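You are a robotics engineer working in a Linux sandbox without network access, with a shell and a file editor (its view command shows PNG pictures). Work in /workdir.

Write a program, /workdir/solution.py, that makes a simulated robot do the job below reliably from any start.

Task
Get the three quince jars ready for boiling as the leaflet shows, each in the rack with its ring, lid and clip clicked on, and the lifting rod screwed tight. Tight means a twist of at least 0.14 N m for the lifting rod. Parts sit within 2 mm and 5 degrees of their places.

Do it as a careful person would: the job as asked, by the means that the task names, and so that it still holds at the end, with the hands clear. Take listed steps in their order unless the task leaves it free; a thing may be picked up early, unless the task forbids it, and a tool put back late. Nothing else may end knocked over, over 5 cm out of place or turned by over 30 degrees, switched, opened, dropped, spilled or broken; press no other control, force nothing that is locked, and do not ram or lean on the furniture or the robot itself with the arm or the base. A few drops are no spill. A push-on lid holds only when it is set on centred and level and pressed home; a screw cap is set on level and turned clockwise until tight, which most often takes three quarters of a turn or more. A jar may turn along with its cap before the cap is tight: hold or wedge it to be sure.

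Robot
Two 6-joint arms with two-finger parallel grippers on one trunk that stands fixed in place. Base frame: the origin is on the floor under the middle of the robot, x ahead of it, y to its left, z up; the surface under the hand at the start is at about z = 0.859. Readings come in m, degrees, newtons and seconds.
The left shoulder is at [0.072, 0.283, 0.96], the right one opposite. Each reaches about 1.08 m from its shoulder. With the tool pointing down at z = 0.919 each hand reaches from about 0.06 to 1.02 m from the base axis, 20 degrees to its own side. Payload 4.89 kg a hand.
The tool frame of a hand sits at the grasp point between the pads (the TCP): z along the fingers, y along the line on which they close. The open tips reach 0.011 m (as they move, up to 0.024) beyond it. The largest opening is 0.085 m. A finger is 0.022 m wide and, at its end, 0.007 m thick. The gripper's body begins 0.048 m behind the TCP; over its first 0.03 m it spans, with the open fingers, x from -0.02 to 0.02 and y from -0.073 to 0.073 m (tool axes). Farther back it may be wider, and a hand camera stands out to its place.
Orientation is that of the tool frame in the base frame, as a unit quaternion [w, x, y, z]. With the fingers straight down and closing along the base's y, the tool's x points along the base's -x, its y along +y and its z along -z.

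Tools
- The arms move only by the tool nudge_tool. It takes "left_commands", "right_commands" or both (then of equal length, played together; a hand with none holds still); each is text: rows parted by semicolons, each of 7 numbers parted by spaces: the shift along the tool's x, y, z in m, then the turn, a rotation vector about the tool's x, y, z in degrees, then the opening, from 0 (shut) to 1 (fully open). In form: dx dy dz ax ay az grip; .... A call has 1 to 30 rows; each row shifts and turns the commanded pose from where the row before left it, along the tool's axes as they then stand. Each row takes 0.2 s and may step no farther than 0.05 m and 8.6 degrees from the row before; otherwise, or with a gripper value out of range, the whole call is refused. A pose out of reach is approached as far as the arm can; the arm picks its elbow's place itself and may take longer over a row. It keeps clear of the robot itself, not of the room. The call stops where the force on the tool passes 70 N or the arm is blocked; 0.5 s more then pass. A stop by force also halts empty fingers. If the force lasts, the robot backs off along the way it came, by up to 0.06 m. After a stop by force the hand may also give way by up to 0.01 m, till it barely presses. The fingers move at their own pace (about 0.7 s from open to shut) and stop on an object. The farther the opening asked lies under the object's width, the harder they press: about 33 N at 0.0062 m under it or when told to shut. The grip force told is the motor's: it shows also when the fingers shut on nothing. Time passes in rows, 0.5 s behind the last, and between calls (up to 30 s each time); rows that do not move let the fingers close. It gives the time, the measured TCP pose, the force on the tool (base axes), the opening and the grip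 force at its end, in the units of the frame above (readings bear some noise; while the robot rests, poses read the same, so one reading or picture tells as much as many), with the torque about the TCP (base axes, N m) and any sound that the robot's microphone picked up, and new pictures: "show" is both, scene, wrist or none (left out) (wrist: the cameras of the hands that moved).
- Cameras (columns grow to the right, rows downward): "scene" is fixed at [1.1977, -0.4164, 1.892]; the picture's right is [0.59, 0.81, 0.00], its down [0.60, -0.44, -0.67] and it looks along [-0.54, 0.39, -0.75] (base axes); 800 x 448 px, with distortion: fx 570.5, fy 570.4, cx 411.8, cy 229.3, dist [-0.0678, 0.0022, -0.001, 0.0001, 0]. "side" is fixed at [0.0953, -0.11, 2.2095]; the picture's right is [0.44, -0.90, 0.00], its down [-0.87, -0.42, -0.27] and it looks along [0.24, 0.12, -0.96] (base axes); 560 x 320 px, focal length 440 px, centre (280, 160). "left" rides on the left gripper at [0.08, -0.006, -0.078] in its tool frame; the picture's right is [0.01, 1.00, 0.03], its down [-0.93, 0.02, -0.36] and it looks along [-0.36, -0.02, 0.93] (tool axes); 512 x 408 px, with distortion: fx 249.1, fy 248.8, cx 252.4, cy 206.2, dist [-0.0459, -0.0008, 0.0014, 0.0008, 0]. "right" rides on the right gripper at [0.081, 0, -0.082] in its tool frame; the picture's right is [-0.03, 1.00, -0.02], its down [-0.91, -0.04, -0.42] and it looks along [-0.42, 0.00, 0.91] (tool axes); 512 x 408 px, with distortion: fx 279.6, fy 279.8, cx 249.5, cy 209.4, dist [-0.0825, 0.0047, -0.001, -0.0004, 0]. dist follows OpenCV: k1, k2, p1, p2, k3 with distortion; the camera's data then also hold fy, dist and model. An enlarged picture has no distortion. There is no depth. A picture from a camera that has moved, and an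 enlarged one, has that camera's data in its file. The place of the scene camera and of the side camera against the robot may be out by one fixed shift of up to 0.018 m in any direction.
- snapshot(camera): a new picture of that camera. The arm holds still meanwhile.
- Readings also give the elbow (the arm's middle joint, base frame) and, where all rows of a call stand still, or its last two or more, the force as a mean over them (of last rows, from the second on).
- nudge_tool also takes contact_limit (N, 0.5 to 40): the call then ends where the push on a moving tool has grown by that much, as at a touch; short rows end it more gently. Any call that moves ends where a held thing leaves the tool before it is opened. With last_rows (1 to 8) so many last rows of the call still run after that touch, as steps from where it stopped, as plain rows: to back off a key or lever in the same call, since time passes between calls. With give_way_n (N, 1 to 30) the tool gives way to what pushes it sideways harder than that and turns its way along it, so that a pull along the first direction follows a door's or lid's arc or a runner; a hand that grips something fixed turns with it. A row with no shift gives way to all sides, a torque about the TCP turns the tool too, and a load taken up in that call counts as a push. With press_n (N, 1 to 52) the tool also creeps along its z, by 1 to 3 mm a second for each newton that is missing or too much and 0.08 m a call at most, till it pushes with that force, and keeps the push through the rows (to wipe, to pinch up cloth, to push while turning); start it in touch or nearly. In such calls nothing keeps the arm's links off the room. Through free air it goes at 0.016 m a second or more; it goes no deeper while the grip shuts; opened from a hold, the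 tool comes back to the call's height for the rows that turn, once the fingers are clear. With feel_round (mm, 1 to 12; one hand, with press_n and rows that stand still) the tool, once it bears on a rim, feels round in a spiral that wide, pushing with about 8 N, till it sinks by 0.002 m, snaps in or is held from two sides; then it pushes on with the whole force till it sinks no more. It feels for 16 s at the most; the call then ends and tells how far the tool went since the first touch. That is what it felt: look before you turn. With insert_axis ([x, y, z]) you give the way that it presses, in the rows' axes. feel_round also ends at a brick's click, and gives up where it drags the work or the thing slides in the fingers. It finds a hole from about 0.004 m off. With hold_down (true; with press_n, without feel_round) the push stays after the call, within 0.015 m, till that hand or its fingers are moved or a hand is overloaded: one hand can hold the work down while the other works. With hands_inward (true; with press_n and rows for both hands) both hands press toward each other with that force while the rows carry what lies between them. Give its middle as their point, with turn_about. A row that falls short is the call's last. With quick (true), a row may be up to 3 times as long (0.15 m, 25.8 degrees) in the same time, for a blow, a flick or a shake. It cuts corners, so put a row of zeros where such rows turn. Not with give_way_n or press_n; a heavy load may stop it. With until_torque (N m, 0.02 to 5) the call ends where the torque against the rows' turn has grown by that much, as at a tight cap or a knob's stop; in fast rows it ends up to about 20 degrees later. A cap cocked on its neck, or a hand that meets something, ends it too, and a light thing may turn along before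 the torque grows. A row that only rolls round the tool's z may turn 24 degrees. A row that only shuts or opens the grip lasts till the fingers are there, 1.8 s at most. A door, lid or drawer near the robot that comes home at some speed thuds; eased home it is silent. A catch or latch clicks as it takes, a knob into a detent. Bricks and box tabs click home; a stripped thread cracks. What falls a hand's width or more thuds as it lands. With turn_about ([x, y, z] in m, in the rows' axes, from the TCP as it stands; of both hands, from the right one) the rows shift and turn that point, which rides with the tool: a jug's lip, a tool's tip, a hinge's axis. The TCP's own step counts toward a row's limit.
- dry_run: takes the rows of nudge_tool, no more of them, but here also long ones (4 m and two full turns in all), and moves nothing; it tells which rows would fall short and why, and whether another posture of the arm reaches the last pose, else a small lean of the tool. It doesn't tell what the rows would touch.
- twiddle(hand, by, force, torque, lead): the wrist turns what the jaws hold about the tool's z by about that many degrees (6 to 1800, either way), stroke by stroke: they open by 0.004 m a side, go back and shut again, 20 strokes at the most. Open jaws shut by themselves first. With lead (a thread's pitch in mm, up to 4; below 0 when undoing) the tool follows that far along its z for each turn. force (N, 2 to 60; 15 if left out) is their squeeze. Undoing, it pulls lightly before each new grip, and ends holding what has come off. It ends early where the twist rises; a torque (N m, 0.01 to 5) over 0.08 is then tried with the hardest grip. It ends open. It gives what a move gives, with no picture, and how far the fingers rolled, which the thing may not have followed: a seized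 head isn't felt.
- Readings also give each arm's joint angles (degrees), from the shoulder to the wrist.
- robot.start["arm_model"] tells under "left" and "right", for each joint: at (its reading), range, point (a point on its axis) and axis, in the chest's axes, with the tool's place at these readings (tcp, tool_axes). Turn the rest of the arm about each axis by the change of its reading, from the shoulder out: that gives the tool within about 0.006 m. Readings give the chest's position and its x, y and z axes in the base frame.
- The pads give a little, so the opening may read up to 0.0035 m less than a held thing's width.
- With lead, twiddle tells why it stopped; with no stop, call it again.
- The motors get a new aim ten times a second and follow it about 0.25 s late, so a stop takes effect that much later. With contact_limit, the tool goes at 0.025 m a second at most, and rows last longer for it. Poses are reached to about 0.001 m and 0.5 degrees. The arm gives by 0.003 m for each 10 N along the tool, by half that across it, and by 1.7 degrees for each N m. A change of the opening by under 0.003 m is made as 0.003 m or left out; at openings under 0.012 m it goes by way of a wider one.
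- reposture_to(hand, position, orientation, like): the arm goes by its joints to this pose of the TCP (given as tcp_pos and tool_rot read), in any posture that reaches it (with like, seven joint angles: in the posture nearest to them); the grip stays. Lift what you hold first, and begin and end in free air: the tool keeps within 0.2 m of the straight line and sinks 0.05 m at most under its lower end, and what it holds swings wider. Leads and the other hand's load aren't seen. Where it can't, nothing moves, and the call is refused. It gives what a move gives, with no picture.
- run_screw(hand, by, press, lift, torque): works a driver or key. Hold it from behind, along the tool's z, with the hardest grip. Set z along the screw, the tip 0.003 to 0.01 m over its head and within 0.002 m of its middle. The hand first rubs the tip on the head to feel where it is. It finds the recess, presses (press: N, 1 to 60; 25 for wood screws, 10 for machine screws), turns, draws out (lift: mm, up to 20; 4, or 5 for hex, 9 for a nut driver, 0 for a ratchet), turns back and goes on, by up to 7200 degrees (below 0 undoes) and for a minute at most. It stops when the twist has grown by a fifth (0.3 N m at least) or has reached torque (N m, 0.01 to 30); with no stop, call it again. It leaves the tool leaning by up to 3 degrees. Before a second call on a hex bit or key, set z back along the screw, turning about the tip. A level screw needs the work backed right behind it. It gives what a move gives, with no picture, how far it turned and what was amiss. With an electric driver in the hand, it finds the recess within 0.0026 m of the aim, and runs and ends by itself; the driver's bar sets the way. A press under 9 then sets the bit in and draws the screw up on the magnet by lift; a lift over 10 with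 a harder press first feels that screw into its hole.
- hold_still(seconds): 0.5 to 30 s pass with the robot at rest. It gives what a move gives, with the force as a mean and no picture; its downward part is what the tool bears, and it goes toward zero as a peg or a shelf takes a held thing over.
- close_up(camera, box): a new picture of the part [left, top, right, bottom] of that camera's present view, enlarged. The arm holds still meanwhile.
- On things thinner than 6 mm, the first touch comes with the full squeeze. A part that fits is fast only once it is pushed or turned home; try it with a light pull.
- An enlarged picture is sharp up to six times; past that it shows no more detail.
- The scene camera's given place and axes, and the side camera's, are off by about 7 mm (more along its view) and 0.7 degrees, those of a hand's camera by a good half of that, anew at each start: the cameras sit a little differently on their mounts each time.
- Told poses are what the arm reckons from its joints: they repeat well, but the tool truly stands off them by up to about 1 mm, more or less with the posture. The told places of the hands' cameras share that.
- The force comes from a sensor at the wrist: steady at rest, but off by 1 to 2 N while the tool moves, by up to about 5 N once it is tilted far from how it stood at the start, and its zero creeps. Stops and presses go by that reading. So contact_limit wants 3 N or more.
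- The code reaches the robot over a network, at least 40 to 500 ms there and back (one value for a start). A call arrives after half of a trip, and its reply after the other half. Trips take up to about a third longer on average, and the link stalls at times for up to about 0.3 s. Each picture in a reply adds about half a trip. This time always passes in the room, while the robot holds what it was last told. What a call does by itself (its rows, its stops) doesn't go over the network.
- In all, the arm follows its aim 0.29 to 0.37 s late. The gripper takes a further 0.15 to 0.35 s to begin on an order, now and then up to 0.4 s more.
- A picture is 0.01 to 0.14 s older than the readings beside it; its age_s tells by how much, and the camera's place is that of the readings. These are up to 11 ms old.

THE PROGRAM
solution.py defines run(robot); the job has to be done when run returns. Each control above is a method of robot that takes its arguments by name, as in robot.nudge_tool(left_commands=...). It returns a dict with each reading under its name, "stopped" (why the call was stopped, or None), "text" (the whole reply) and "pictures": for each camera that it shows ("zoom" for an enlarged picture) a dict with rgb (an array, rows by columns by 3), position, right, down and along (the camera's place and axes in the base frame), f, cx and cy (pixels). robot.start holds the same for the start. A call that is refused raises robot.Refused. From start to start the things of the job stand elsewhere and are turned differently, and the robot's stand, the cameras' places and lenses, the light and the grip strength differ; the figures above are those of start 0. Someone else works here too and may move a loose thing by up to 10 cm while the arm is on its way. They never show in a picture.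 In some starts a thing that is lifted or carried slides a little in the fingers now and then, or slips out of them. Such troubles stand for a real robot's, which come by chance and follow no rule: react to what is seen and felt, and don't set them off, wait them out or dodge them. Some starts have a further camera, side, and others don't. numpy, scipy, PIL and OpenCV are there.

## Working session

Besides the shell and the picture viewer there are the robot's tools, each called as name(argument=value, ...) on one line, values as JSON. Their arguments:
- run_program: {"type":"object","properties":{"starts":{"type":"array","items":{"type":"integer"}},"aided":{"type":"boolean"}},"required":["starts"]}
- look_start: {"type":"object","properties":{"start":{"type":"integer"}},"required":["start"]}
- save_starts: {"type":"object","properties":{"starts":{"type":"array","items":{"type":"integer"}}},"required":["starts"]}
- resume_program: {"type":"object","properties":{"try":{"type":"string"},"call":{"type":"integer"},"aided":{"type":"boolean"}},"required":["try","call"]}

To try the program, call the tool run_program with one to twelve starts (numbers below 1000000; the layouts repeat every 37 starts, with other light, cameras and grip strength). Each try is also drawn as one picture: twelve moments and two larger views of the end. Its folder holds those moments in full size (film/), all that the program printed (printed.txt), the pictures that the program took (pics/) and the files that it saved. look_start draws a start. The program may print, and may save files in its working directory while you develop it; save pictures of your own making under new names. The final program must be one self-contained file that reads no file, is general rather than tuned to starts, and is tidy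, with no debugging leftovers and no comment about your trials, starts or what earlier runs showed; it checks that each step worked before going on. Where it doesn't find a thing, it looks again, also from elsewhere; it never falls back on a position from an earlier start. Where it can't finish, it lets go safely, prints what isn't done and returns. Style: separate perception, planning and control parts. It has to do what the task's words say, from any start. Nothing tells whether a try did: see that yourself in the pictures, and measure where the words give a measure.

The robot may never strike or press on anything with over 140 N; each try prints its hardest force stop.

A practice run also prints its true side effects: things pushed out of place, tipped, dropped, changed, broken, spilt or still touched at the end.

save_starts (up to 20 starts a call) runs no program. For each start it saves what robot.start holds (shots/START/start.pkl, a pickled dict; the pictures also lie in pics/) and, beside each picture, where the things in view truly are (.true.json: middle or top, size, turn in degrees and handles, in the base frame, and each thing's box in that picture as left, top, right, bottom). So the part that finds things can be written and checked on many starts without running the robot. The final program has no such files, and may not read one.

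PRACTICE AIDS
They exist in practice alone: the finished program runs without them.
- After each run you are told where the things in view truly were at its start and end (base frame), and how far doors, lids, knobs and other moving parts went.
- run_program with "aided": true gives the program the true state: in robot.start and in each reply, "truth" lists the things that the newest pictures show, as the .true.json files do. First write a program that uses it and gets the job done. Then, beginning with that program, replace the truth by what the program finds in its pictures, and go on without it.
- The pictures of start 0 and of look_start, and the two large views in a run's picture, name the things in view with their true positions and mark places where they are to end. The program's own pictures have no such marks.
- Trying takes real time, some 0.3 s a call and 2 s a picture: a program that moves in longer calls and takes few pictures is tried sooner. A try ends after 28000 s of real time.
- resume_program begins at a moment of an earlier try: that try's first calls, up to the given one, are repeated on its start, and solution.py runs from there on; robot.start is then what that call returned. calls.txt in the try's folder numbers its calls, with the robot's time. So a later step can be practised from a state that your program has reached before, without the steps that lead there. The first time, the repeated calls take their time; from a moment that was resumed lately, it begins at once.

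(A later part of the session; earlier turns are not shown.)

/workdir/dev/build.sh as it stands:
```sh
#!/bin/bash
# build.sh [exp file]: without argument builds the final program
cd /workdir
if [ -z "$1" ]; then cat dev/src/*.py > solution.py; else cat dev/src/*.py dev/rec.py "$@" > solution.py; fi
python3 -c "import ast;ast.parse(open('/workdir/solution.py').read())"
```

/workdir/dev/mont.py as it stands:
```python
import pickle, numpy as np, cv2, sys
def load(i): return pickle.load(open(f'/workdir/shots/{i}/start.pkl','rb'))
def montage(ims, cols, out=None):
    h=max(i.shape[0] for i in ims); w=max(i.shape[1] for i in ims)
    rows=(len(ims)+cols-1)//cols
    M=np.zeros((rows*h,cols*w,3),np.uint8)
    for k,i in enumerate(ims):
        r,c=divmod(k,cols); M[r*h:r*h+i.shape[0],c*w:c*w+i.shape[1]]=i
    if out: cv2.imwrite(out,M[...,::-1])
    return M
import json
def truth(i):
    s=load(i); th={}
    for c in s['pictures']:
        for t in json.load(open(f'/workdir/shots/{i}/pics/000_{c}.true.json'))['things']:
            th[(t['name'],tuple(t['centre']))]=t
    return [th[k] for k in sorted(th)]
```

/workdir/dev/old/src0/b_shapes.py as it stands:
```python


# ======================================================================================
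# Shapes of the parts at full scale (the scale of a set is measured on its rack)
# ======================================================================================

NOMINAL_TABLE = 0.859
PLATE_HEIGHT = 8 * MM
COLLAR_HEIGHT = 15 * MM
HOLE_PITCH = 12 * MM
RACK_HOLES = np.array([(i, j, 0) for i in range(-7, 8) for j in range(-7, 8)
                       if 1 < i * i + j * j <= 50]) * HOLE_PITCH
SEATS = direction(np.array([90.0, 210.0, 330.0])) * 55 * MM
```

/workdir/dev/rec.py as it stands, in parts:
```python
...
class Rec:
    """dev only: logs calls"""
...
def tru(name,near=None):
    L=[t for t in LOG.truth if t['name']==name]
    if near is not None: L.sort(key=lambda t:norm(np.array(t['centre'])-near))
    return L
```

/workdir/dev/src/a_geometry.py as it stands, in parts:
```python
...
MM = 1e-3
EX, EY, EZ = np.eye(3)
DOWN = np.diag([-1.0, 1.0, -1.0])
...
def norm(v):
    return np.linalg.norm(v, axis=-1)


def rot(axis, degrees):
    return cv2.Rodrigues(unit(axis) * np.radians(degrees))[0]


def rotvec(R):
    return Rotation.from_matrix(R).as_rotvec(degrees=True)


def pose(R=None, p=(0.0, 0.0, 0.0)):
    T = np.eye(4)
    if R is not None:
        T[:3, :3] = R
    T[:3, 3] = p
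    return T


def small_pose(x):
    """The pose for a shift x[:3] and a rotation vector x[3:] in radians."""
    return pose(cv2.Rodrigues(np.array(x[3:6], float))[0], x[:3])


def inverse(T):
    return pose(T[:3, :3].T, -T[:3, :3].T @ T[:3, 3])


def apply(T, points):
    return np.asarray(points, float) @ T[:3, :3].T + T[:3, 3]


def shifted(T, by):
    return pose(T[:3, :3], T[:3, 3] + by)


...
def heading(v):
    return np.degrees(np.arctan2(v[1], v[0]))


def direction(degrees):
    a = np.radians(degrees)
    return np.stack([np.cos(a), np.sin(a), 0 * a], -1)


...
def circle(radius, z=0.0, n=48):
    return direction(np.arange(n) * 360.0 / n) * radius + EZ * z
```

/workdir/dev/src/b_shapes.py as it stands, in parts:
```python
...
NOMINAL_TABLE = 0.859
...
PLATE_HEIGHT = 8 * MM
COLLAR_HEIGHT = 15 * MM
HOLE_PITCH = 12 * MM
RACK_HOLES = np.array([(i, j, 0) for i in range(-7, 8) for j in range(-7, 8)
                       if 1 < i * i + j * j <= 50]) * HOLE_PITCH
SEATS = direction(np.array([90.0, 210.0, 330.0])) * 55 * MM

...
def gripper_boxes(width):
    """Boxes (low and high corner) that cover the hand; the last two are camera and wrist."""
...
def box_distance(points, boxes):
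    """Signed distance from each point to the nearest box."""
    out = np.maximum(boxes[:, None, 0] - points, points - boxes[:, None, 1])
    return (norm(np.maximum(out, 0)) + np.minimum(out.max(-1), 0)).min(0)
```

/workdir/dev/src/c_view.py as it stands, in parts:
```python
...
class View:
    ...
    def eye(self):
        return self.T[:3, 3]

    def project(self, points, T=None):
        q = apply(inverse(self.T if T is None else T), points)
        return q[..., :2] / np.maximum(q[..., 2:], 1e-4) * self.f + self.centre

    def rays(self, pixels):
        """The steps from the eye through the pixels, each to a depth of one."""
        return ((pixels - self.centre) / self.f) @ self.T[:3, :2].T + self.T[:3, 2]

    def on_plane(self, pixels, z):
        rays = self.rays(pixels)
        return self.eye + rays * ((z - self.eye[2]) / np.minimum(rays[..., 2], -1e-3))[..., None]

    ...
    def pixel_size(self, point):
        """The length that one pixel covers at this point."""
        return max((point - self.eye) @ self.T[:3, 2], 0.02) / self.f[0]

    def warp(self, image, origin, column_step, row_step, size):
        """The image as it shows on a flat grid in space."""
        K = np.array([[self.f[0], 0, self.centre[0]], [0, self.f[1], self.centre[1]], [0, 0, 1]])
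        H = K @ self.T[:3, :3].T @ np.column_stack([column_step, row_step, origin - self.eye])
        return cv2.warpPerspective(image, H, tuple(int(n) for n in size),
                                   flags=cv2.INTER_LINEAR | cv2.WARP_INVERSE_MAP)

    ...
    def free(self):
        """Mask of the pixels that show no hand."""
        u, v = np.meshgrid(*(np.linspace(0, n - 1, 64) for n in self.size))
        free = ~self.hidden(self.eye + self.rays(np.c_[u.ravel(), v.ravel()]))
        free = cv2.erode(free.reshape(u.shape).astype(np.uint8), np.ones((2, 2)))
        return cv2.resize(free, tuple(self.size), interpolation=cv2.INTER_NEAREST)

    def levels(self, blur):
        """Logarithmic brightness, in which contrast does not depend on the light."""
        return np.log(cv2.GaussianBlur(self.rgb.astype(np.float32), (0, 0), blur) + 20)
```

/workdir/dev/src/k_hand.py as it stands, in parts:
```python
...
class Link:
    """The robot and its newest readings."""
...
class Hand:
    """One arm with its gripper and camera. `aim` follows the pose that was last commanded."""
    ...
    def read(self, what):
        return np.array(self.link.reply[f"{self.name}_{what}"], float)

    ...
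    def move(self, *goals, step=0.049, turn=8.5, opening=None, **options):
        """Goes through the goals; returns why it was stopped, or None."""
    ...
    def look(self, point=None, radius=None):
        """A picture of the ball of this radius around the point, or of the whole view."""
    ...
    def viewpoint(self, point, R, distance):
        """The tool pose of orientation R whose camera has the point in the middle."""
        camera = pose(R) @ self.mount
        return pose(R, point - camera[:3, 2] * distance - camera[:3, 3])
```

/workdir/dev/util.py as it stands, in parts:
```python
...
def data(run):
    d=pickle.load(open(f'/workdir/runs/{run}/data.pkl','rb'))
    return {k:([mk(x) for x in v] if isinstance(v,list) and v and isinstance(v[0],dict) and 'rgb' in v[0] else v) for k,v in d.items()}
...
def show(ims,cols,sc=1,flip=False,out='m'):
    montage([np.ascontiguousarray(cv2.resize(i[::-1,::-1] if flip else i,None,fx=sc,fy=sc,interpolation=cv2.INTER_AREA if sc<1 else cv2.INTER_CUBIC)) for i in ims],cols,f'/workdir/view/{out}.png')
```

View /workdir/view/m.png

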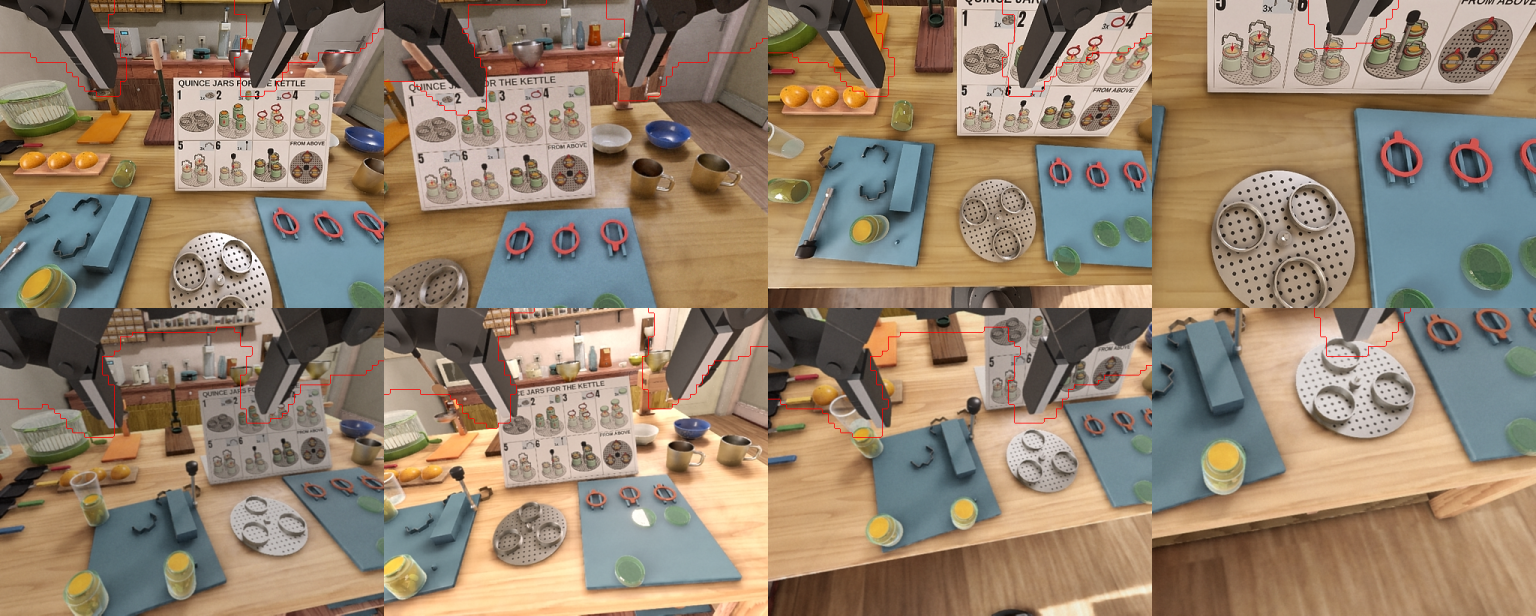

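```bash
cd /workdir && cat >> dev/src/c_view.py <<'E'
def stereo_points(view, others, near, far):
    """The edges in a view, placed in space where two neighbouring views agree on their depth."""
    def texture(v):
        return (v.levels(1.2) - v.levels(5.0)) * v.free[..., None]

    def window(a, b):
        return cv2.blur(cv2.transform(a * b, np.ones((1, 3))), (5, 5))

    own = np.ascontiguousarray(texture(view)[::2, ::2])
    shades = np.clip((view.levels(1.2)[::2, ::2] - 3) * 95, 0, 255).astype(np.uint8)
    edge = (cv2.Canny(shades, 14, 26) > 0) & (cv2.erode(view.free, np.ones((9, 9)))[::2, ::2] > 0)
    baseline = max(norm(v.eye - view.eye) for v in others)
    nearness = np.arange(1 / far, 1 / near, 1.5 / (view.f[0] * baseline))
    corner, right, below = view.rays(np.array([[0, 0], [2, 0], [0, 2]]))
    match = np.ones((len(nearness), edge.sum()), np.float32)
    own_energy = window(own, own)[edge]
    for other in others:
        theirs = texture(other)
        for i, k in enumerate(nearness):
            seen = other.warp(theirs, view.eye + corner / k, (right - corner) / k,
                              (below - corner) / k, edge.shape[::-1])
            energy = window(seen, seen)[edge]
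            scale = 0.5 * np.sqrt(np.abs(own_energy * energy)) + 0.25 * (own_energy + energy)
            match[i] = np.minimum(match[i], window(own, seen)[edge] / (scale + 5e-5))
    column = np.arange(match.shape[1])
    best = np.clip(match.argmax(0), 1, len(nearness) - 2)
    before, peak, after = (match[best + i, column] for i in (-1, 0, 1))
    rival = np.where(np.abs(np.arange(len(nearness))[:, None] - best) > 4, match, -1).max(0)
    sure = (peak > 0.7) & (1 - rival > 2.0 * (1 - peak)) & (peak >= np.maximum(before, after))
    between = 0.5 * (after - before) / np.maximum(2 * peak - before - after, 1e-6)
    depth = 1 / np.interp(best + between, np.arange(len(nearness)), nearness)
    pixels = np.argwhere(edge)[:, ::-1] * 2
    company = np.c_[pixels / 2, (best + between) * 2][sure]
    crowded = cKDTree(company).query_ball_point(company, 6, return_length=True) >= 7
    return (view.eye + view.rays(pixels) * depth[:, None])[sure][crowded]


E
cat > dev/src/d_rack.py <<'E'
# ======================================================================================
# Perception: the rack, whose grid of holes also calibrates the hand cameras
# ======================================================================================

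@dataclass
class Rack:
    """T lies in the middle of the plate's top face; `filled` lists the seats with a jar."""

    T: np.ndarray
    scale: float
    filled: tuple = ()

    @property
    def centre(self):
        return self.T[:3, 3]

    @property
    def table(self):
        return self.T[2, 3] - PLATE_HEIGHT * self.scale

    def showing(self, eye):
        """Which of the holes the collars and jars leave in sight of this eye."""
        sight = apply(inverse(self.T), eye) / self.scale - RACK_HOLES
        heights = np.r_[np.linspace(0, COLLAR_HEIGHT, 5), np.linspace(25, 80, 6) * MM]
        through = RACK_HOLES[:, :2] + sight[:, :2] / sight[:, 2:] * heights[:, None, None]
        reach = norm(through[:, :, None] - SEATS[:, :2])
        collars = (np.abs(reach[:5] - 29.5 * MM) < 3.2 * MM).any((0, 2))
        return ~collars & ~(reach[..., list(self.filled)] < 29 * MM).any((0, 2))


def dark_dots(view, radius_px):
    """Centres of the round dark spots of about this radius."""
    level = np.log(view.rgb.astype(np.float32).mean(2) + 12)
    r = cv2.GaussianBlur(level, (0, 0), radius_px) - cv2.GaussianBlur(level, (0, 0), radius_px / 2)
    peak = (r == cv2.dilate(r, np.ones((5, 5)))) & (r > 0.06)
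    y, x = np.array(np.nonzero(peak[2:-2, 2:-2])) + 2
    gx, gy = (r[y, x + 1] - r[y, x - 1]) / 2, (r[y + 1, x] - r[y - 1, x]) / 2
    xx, yy = r[y, x + 1] + r[y, x - 1] - 2 * r[y, x], r[y + 1, x] + r[y - 1, x] - 2 * r[y, x]
    xy = (r[y + 1, x + 1] + r[y - 1, x - 1] - r[y + 1, x - 1] - r[y - 1, x + 1]) / 4
    det = np.maximum(xx * yy - xy * xy, 1e-12)
    centres = np.c_[x - (yy * gx - xy * gy) / det, y - (xx * gy - xy * gx) / det]
    return centres[det > 0.17 * (xx + yy) ** 2]


def lattice_members(points, pitch):
    """Indices of the biggest patch of points that have square-grid neighbours."""
    gap, near = cKDTree(points).query(points, 5)
    step = points[near[:, 1:]] - points[:, None]
    good = np.abs(gap[:, 1:] / pitch - 1) < 0.16
    square = np.abs((np.exp(4j * np.arctan2(step[..., 1], step[..., 0])) * good).sum(1))
    members = np.nonzero(square > 1.9)[0]
    if len(members) < 12:
        return members
    patches = cKDTree(points[members]).query_ball_point(points[members], 8 * pitch)
    return members[max(patches, key=len)]


def spot_rack(view, z, filled=()):
    """The rack as it appears in one view if its plate is at height z, or None."""
    pixel = view.pixel_size(view.on_plane(view.size / 2, z))
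    dots = dark_dots(view, max(2.4 * MM / pixel, 1.5))
    if len(dots) < 25:
        return None
    points = view.on_plane(dots, z)[:, :2]
    patch = points[lattice_members(points, 0.965 * HOLE_PITCH)]
    if len(patch) < 20:
        return None
    middle = patch.mean(0)
    turns, pitches = np.meshgrid(np.arange(0, 90, 0.5), np.arange(0.82, 1.12, 0.005) * HOLE_PITCH)
    waves = [np.exp(2j * np.pi * (direction(turns + a)[..., :2] / pitches[..., None])
                    @ (patch - middle).T).mean(-1) for a in (0, 90)]
    best = np.unravel_index(np.argmax(np.abs(waves[0]) + np.abs(waves[1])), turns.shape)
    turn, pitch = turns[best], pitches[best]
    frame = rot(EZ, turn)[:2, :2]
    origin = middle + frame @ [np.angle(w[best]) for w in waves] * pitch / (2 * np.pi)
    grid = (points - origin) @ frame / pitch
    grid = grid[(norm(grid - np.round(grid)) < 0.2) & (np.abs(grid).max(1) < 15)]
    seen = np.zeros((32, 32), bool)
    seen[tuple(np.round(grid).astype(int).T)] = True
    ranked = []
    for i, j, quarter in itertools.product(range(-5, 6), range(-5, 6), range(4)):
        cells = (RACK_HOLES / HOLE_PITCH @ rot(EZ, 90 * quarter).T)[:, :2] + [i, j]
        found = seen[tuple(np.round(cells).astype(int).T)]
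        T = pose(rot(EZ, turn + 90 * quarter), [*(origin + frame @ [i, j] * pitch), z])
        rack = Rack(T, pitch / HOLE_PITCH, filled)
        showing = rack.showing(view.eye)
        ranked.append(((found & showing).sum() - (found & ~showing).sum(), showing.sum(), rack))
    ranked.sort(key=lambda entry: -entry[0])
    score, possible, rack = ranked[0]
    return rack if score > max(0.45 * possible, ranked[1][0] + 6) else None


def match_holes(view, rack):
    """Pairs the holes of a rack that stands about there with the spots in the picture."""
    holes = RACK_HOLES[rack.showing(view.eye)]
    pixel = view.pixel_size(rack.centre)
    dots = dark_dots(view, max(2.4 * MM / pixel, 1.5))
    if len(dots) < 8:
        return holes[:0], dots[:0]
    expected = view.project(apply(rack.T, holes * rack.scale))
    gap, nearest = cKDTree(dots).query(expected)
    keep = gap < 4.5 * MM / pixel
    for limit in (2.0, 1.0, 0.6):
        if keep.sum() < 8:
            return holes[:0], dots[:0]
        basis = np.c_[expected, np.ones(len(expected))]
        trend = np.linalg.lstsq(basis[keep], dots[nearest[keep]], rcond=None)[0]
        gap, nearest = cKDTree(dots).query(basis @ trend)
        keep = gap < limit * MM / pixel
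    return holes[keep], dots[nearest[keep]]


def fit_rack(views, guesses, rack, calibrating):
    """Fits the level rack to the holes in the views, and with it, when calibrating, its scale
    and the correction of the camera. Returns the rack, that correction and the views that fit."""
    sightings = [(view, *match_holes(view, guess)) for view, guess in zip(views, guesses) if guess]
    sightings = [entry for entry in sightings if len(entry[1]) >= 8]
    if not sightings:
        return rack, np.eye(4), 0

    def unpack(x):
        x = np.r_[x, np.zeros(11 - len(x))]
        T = rack.T @ small_pose([*x[:3], 0, 0, x[3]])
        return Rack(T, rack.scale + x[4], rack.filled), small_pose(x[5:])

    def misses(x):
        fitted, fix = unpack(x)
        return [(view.project(apply(fitted.T, holes * fitted.scale), view.T @ fix) - dots)
                * view.pixel_size(rack.centre) / MM for view, holes, dots in sightings]

    x = least_squares(lambda x: np.r_[np.concatenate(misses(x)).ravel(), x[5:] / 0.03],
                      np.zeros(11 if calibrating else 4), loss="soft_l1", f_scale=0.3,
                      x_scale="jac").x
    return *unpack(x), sum(np.median(norm(miss)) < 1.0 for miss in misses(x))


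def calibrate(views, z):
    """The rack and the correction of the camera that took these views of it, or None."""
    guesses = [spot_rack(view, z) for view in views]
    if sum(guess is not None for guess in guesses) < 3:
        return None
    rack, fix, _ = fit_rack(views, guesses, next(guess for guess in guesses if guess), True)
    for view in views:
        view.T = view.T @ fix
    rack, finer, fitting = fit_rack(views, [rack] * len(views), rack, True)
    return (rack, fix @ finer) if fitting >= max(len(views) - 1, 4) else None


E
python3 - <<'E'
import sys; sys.path.insert(0,'/workdir/dev')
from util import *
cv2.setNumThreads(1)
for r in sorted(glob.glob('/workdir/runs/012_*')):
    d=data(r.split('/')[-1]); t=[x for x in d['truth'] if x['name']=='bottling rack'][0]
    print(r[-8:],t['centre'],t['foot_top_z'][0],t['yaw'],round(t['size'][0]/.184,3),[(spot_rack(d['find'+h][0],.867) is not None, sum(spot_rack(v,.867) is not None for v in d['high'+h])) for h in ('left','right')])
    for h in ('left','right'):
        t0=time.time(); n=sum(spot_rack(v,.867) is not None for v in d['cal'+h]); o=calibrate(d['cal'+h],.867)
        if o: k,fix=o; print('   ',n,(k.centre*1e3).round(1),round(k.table,4),round(heading(k.T[:3,0]),2),round(k.scale,4),(fix[:3,3]*1e3).round(1),rotvec(fix[:3,:3]).round(2),round(time.time()-t0,1))
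        else: print('   FAIL',n)
E
```

```text
_start14 [0.469, 0.106, 0.873] 0.858 104.0 0.962 [(True, 2), (True, 2)]
    6 [469.2 106.2 866. ] 0.8583 104.41 0.9626 [0.7 1.  5.6] [-0.06 -0.17 -0.22] 3.0
    6 [469.1 105.2 865.7] 0.858 104.43 0.9632 [-0.6 -4.4 -5.8] [ 0.42  0.21 -0.18] 3.0
_start15 [0.551, 0.078, 0.882] 0.868 -95.0 0.946 [(True, 3), (True, 2)]
    5 [551.5  78.  876. ] 0.8684 -95.45 0.9488 [-4.5  1.7 -0.3] [ 0.4   0.02 -0.11] 2.8
    7 [551.4  77.9 875.8] 0.8682 -95.4 0.9486 [-0.2  2.1 -1. ] [ 0.13 -0.12  0.11] 2.8
_start18 [0.569, 0.092, 0.877] 0.862 -87.0 0.967 [(True, 3), (True, 3)]
    6 [569.4  92.3 870.3] 0.8626 -86.76 0.9691 [ 1.1  2.8 -2.9] [-0.14  0.07  0.17] 2.8
    5 [569.2  91.6 871.1] 0.8633 -86.74 0.9697 [-0.5 -3.   5.5] [-0.5  -0.13  0.04] 2.8
2_start2 [0.617, 0.106, 0.872] 0.858 -73.0 0.946 [(True, 3), (True, 3)]
    4 [617.3 106.8 866.5] 0.859 -72.64 0.9437 [-1.4 -1.3 -3.3] [ 0.01 -0.27  0.23] 2.9
    4 [616.6 106.1 866.2] 0.8586 -72.51 0.9422 [-3.7 -3.7 -2.9] [ 0.1  -0.05 -0.12] 2.9
_start25 [0.611, -0.044, 0.884] 0.87 -106.0 0.967 [(True, 3), (True, 3)]
    4 [610.1 -43.6 877.6] 0.8698 -106.2 0.9702 [-6.   0.9  2.7] [-0.11  0.9  -0.06] 2.8
    4 [610.  -43.7 877.4] 0.8697 -106.22 0.9665 [-1.   1.4 -0.8] [-0.02 -0.06 -0.35] 2.8
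_start32 [0.683, -0.018, 0.867] 0.853 -82.0 0.951 [(True, 3), (True, 3)]
    6 [682.7 -17.5 860.9] 0.8533 -81.75 0.9506 [ 3.1 -2.1 -6.8] [ 0.14  0.48 -0.13] 2.9
    5 [682.4 -17.7 861.1] 0.8535 -81.79 0.9491 [4.6 0.5 2. ] [-0.17  0.71 -0.56] 3.0
_start36 [0.48, 0.114, 0.865] 0.85 -81.0 0.995 [(True, 2), (True, 2)]
    6 [479.4 113.9 858.1] 0.8502 -80.82 0.9925 [-0.9 -2.8 -1.7] [-0.34 -0.18 -0.22] 2.9
    5 [479.2 113.6 858.1] 0.8502 -80.84 0.9928 [-3.5  0.8  5.1] [-0.19 -0.09  0.12] 2.8
2_start6 [0.579, 0.083, 0.869] 0.854 -82.0 0.951 [(True, 3), (True, 3)]
    5 [579.3  83.  862.5] 0.8549 -81.67 0.9541 [-2.2 -1.  -0.2] [0.08 0.28 0.16] 2.8
    4 [578.5  82.5 861.4] 0.8538 -81.74 0.9526 [-5.4  1.4 -0.5] [ 0.09 -0.55  0.28] 2.9
```

```bash
cd /workdir && python3 - <<'E'
import sys; sys.path.insert(0,'/workdir/dev')
from util import *
cv2.setNumThreads(1); ims=[]
for r in ('012_start2','012_start25'):
    d=data(r)
    for v in d['calleft']:
        if spot_rack(v,.867) is None and len(ims)<4:
            px=v.pixel_size(v.on_plane(v.size/2,.867)); im=v.rgb.copy()
            for p in dark_dots(v,2.4*MM/px): cv2.circle(im,tuple(np.round(p).astype(int)),2,(255,0,0),-1)
            ims.append(im)
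for r,k in (('012_start14','aheadleft'),('012_start32','aheadleft'),('012_start36','highleft'),('012_start15','highleft')):
    d=data(r); a,b,c=d[k]; t=time.time(); P=stereo_points(b,[a,c],.18,1.0); print(time.time()-t,len(P))
    im=b.rgb//2; col=cv2.applyColorMap(np.clip((P[:,2]-.84)/.3*255,0,255).astype(np.uint8)[:,None],cv2.COLORMAP_JET)[:,0,::-1]
    for p,c in zip(np.round(b.project(P)).astype(int),col): im[p[1]:p[1]+2,p[0]:p[0]+2]=c
    ims.append(im)
show(ims,4,.75,True)
E
```

```text
0.11795473098754883 6612
0.11763858795166016 5089
0.11502528190612793 6614
0.11822843551635742 5901
```

View /workdir/view/m.png

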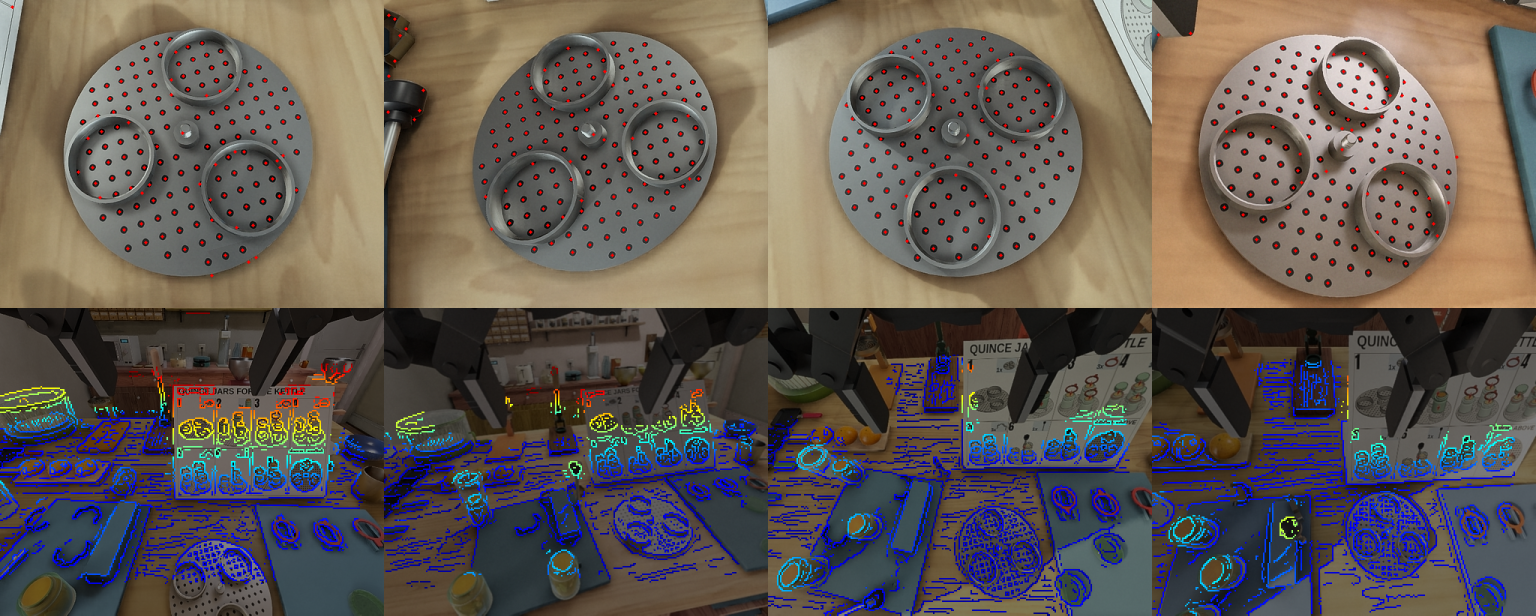

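```bash
cd /workdir && python3 - <<'E'
import sys; sys.path.insert(0,'/workdir/dev')
from util import *
import util
cv2.setNumThreads(1)
src=open('/workdir/dev/src/d_rack.py').read().replace("    score, possible, rack = ranked[0]\n","    score, possible, rack = ranked[0]; print((int(score),int(possible),int(ranked[1][0])),end=' ')\n")
exec(src,util.__dict__)
for r in ('012_start2','012_start25'):
    d=data(r)
    for v in d['calleft']: util.spot_rack(v,.867)
    print()
# mean picture of the rack at the collar-top and plate level, to measure seats
exec(open('/workdir/dev/src/d_rack.py').read(),util.__dict__)
acc=[]
for r in sorted(glob.glob('/workdir/runs/012_*')):
    d=data(r.split('/')[-1])
    for h in ('left','right'):
        k,fix=calibrate(d['cal'+h],.867); acc.append((k,d['cal'+h]))
pickle.dump([(k.T,k.scale,[v.__dict__ for v in vs]) for k,vs in acc],open('/tmp/acc.pkl','wb'))
ims=[]
for z in (0,15):
    S=0
    for k,vs in acc:
        for v in vs:
            g=v.levels(.7).mean(2); m=np.minimum(np.hypot(cv2.Sobel(g,-1,1,0),cv2.Sobel(g,-1,0,1)),.6)
            S=S+v.warp(m,apply(k.T,np.array([-95,95,z])*MM*k.scale),k.T[:3,0]*.25*MM*k.scale,-k.T[:3,1]*.25*MM*k.scale,(760,760))
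    S/=S.max(); ims.append(np.repeat((S*255).astype(np.uint8)[...,None],3,2))
    if z==15:
        for a in (90,210,330):
            best=[]
            for R0 in np.arange(54,57.1,.1):
                for da in np.arange(-1,1.1,.2):
                    c=direction(a+da)*R0; pr=[ndimage.map_coordinates(S,[(95-(c+circle(r,n=90))[:,1])*4,(95+(c+circle(r,n=90))[:,0])*4],order=1).mean() for r in np.arange(26,33,.25)]
                    best.append((np.var(pr),R0,da,pr))
            b=max(best); print(a,b[1],b[2],np.round(b[3],2))
show(ims,2,.9)
E
```

```text
(89, 117, 79) (95, 115, 69) (96, 120, 92) (86, 116, 84) (73, 103, 57) (91, 120, 89) (106, 127, 96) 
(99, 122, 89) (86, 115, 80) (98, 124, 92) (92, 116, 75) (71, 102, 58) (102, 123, 90) (100, 125, 94) 
90 55.60000000000002 -0.20000000000000018 [0.56 0.56 0.58 0.61 0.64 0.68 0.72 0.76 0.79 0.81 0.82 0.81 0.77 0.7  0.63 0.56 0.53 0.57 0.64 0.71 0.76 0.77 0.74 0.69 0.63 0.57 0.52 0.49]
210 55.90000000000003 0.19999999999999973 [0.52 0.52 0.53 0.54 0.57 0.61 0.67 0.72 0.77 0.8  0.82 0.81 0.77 0.7  0.6  0.52 0.48 0.51 0.59 0.68 0.74 0.74 0.7  0.63 0.57 0.52 0.48 0.45]
330 55.90000000000003 -0.20000000000000018 [0.53 0.54 0.55 0.56 0.59 0.63 0.68 0.73 0.78 0.82 0.83 0.81 0.76 0.68 0.57 0.48 0.43 0.45 0.52 0.61 0.67 0.68 0.64 0.57 0.52 0.48 0.45 0.43]
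```

View /workdir/view/m.png

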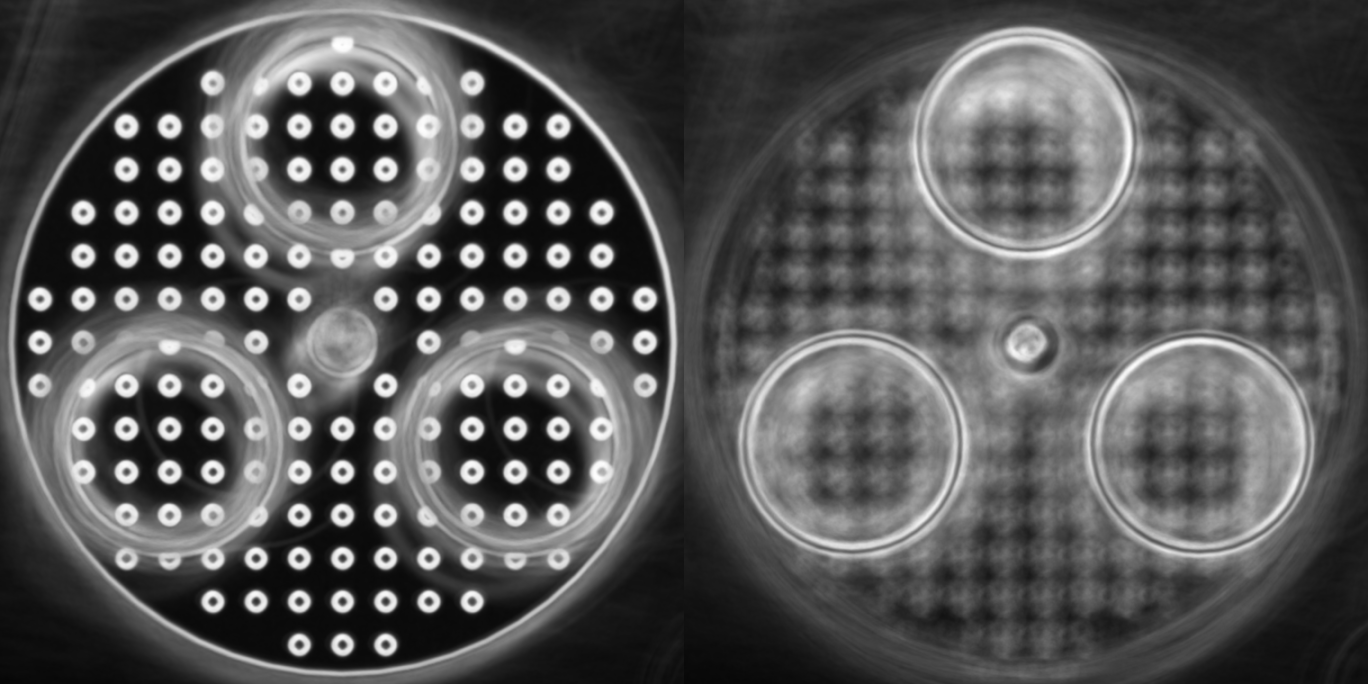

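```bash
cd /workdir && python3 - <<'E'
p='dev/src/d_rack.py'; s=open(p).read()
a=s.index("    def showing"); b=s.index("def dark_dots")
s=s[:a]+'''    def sight_gaps(self, eye):
        """How far the line of sight to each hole stays from the collars and jars."""
        sight = apply(inverse(self.T), eye) / self.scale - RACK_HOLES
        heights = np.r_[np.linspace(0, COLLAR_HEIGHT, 5), np.linspace(25, 80, 6) * MM]
        through = RACK_HOLES[:, :2] + sight[:, :2] / sight[:, 2:] * heights[:, None, None]
        reach = norm(through[:, :, None] - SEATS[:, :2])
        collars = np.abs(reach[:5] - 29.3 * MM).min((0, 2)) - 1.7 * MM
        return np.minimum(collars, reach[..., list(self.filled)].min((0, 2), initial=1) - 27 * MM)


'''+s[b:]
s=s.replace('''        rack = Rack(T, pitch / HOLE_PITCH, filled)
        showing = rack.showing(view.eye)
        ranked.append(((found & showing).sum() - (found & ~showing).sum(), showing.sum(), rack))
    ranked.sort(key=lambda entry: -entry[0])
    score, possible, rack = ranked[0]
    return rack if score > max(0.45 * possible, ranked[1][0] + 6) else None''','''        if found.sum() > 0.5 * len(patch):
            rack = Rack(T, pitch / HOLE_PITCH, filled)
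            gaps = rack.sight_gaps(view.eye)
            ranked.append(((found & (gaps > -0.5 * MM)).sum() - (~found & (gaps > 2 * MM)).sum(), rack))
    ranked.sort(key=lambda entry: -entry[0])
    return ranked[0][1] if ranked[0][0] > ranked[1][0] + 7 else None''').replace("    ranked = []\n","    ranked = [(10, None), (10, None)]\n")
s=s.replace("RACK_HOLES[rack.showing(view.eye)]","RACK_HOLES[rack.sight_gaps(view.eye) > 2 * MM]")
open(p,'w').write(s)
E
sed -i 's/\* 55 \* MM/* 55.8 * MM/' dev/src/b_shapes.py
python3 - <<'E'
import sys; sys.path.insert(0,'/workdir/dev')
from util import *
import util
cv2.setNumThreads(1)
src=open('/workdir/dev/src/d_rack.py').read().replace("    return ranked[0][1] if","    print((int(ranked[0][0]),int(ranked[1][0])),end=' ')\n    return ranked[0][1] if")
exec(src,util.__dict__)
for r in ('012_start2','012_start25','012_start6','012_start36'):
    d=data(r); t=time.time()
    for v in d['calleft']+d['highleft']+d['aheadright'][:1]: util.spot_rack(v,.867)
    print(time.time()-t)
E
cat > dev/exp9.py <<'E'
def keep(tag,v):
    d=dict(v.__dict__); d.pop('free',None); d['rgb']=cv2.imencode('.png',v.rgb)[1]; DATA.setdefault(tag,[]).append(d); return v
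DATA={}
def run(robot):
    cv2.setNumThreads(1)
    robot=Rec(robot); link=Link(robot); L=Hand(link,'left'); R=Hand(link,'right'); L.other,R.other=R,L
    go=lambda H,*g: H.move(*[p for a,b in zip((H.aim,)+g,g) for p in H.arm.between(a,b)])
    high=NOMINAL_TABLE+.36; tall=[]
    for H,sd in ((L,1),(R,-1)):
        go(H,pose(H.aim[:3,:3],[*H.aim[:2,3],high]),pose(DOWN,[.42,sd*.38,high]))
    for H,sd in ((L,1),(R,-1)):
        vs=[]
        for dx,dy,dz in ((0,.06,0),(0,0,0),(.025,0,.05)):
            go(H,pose(rot(EY,-48)@DOWN,[.52+dx,sd*(.16+dy),high+dz])); vs.append(keep('ahead'+H.name,H.look()))
        P=stereo_points(vs[1],vs[::2],.18,1.0); tall.append(P[P[:,2]>NOMINAL_TABLE+.1])
        go(H,pose(DOWN,[.42,sd*.38,high]))
    tall=np.vstack(tall); DATA['tall']=tall
    def safe(T):
        while box_distance(apply(inverse(T),tall),gripper_boxes(.085)).min()<.035: T=shifted(T,[-.01,0,.01])
        return T
    c=np.array([t for t in robot.start['truth'] if t['name']=='bottling rack'][0]['centre'])-EZ*.007
    for H,sd in ((L,1),(R,-1)):
        vs=[]
        for yaw,tx,ty,ox,oy,d in ((0,0,0,.04,.09,.31),(0,-25,0,.03,0,.29),(-85,0,0,0,-.05,.29),(0,0,0,.04,-.09,.31),(0,0,-20,.03,0,.3),(85,0,0,0,.05,.29),(0,0,0,.05,0,.23)):
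            go(H,safe(H.viewpoint(c+[ox,sd*oy,0],rot(EX,sd*tx)@rot(EY,ty)@rot(EZ,sd*yaw)@DOWN,d))); vs.append(H.look(c,.1))
        rack,H.fix=calibrate(vs,c[2]); DATA['rack'+H.name]=(rack.T,rack.scale); DATA['mount'+H.name]=H.mount@H.fix; z=rack.table+.21
        go(H,shifted(H.aim,EZ*.08))
        for i,x in enumerate((-.11,.03,.17) if sd>0 else (-.1,.06)):
            ys=np.arange(.11,.5,.06) if sd>0 else -np.arange(.11,.42,.06)
            for j,y in enumerate(ys[::(-1)**i]):
                go(H,safe(pose(DOWN,[c[0]+x+.025*(-1)**j,c[1]+y,z]))); keep('survey'+H.name,H.look())
        DATA['truth'+H.name]=robot.snapshot(camera='scene')['truth']
        names=('bottling jar','spring clip','lifting rod') if sd>0 else ('rubber ring','glass lid')
        todo=[t for t in robot.start['truth'] if t['name'] in names]; n=0
        while todo:
            todo.sort(key=lambda t:norm(np.array(t['centre'])-H.aim[:3,3])); t=todo.pop(0); p=np.array(t['centre']); tag=f'near {t["name"]} {n}'; n+=1
            for dx,dy in ((.0,-.05),(.055,0),(.0,.05)):
                go(H,safe(pose(DOWN,[p[0]+dx+.015,p[1]+dy,rack.table+.185]))); keep(tag,H.look(p,.1))
            DATA['truth '+tag]=(tru(t['name'],p)+[None])[0]
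        go(H,shifted(H.aim,EZ*.1),pose(DOWN,[.42,sd*.45,high-.05]))
    DATA['truth']=robot.start['truth']; pickle.dump(DATA,open('data.pkl','wb'))
E
dev/build.sh dev/exp9.py
```

```text
(132, 118) (127, 103) (132, 118) (135, 120) (115, 95) (136, 126) (140, 121) (129, 109) (135, 116) (130, 106) (24, 10) 2.0335559844970703
(135, 117) (131, 118) (136, 127) (129, 111) (116, 97) (134, 119) (134, 125) (123, 94) (126, 102) (121, 86) (120, 90) 1.9728236198425293
(131, 105) (126, 94) (133, 117) (137, 120) (119, 94) (138, 127) (140, 123) (128, 99) (133, 110) (127, 97) (52, 30) 1.8529725074768066
(132, 114) (128, 107) (132, 114) (131, 118) (114, 89) (134, 117) (138, 123) (139, 126) (135, 127) (133, 122) 1.717538833618164
```

```bash
cd /workdir && python3 - <<'E'
import sys; sys.path.insert(0,'/workdir/dev')
from mont import *
for a in (0,1,2):
    A={(t['name'],tuple(np.round(t['centre'][:2],2))) for t in truth(a)}; B={(t['name'],tuple(np.round(t['centre'][:2],2))) for t in truth(a+37)}
    print(len(A),len(B),len(A&B),[(t['centre'],t['size']) for i in (a,a+37) for t in truth(i) if t['name']=='lifting rod'])
E
```

```text
16 16 16 [([0.46, 0.303, 0.876], [0.031, 0.031, 0.141]), ([0.46, 0.303, 0.876], [0.031, 0.031, 0.141])]
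16 16 15 [([0.406, 0.178, 0.886], [0.03, 0.03, 0.137]), ([0.406, 0.178, 0.886], [0.03, 0.03, 0.137])]
16 16 16 [([0.603, 0.249, 0.875], [0.03, 0.03, 0.137]), ([0.603, 0.249, 0.875], [0.03, 0.03, 0.137])]
```

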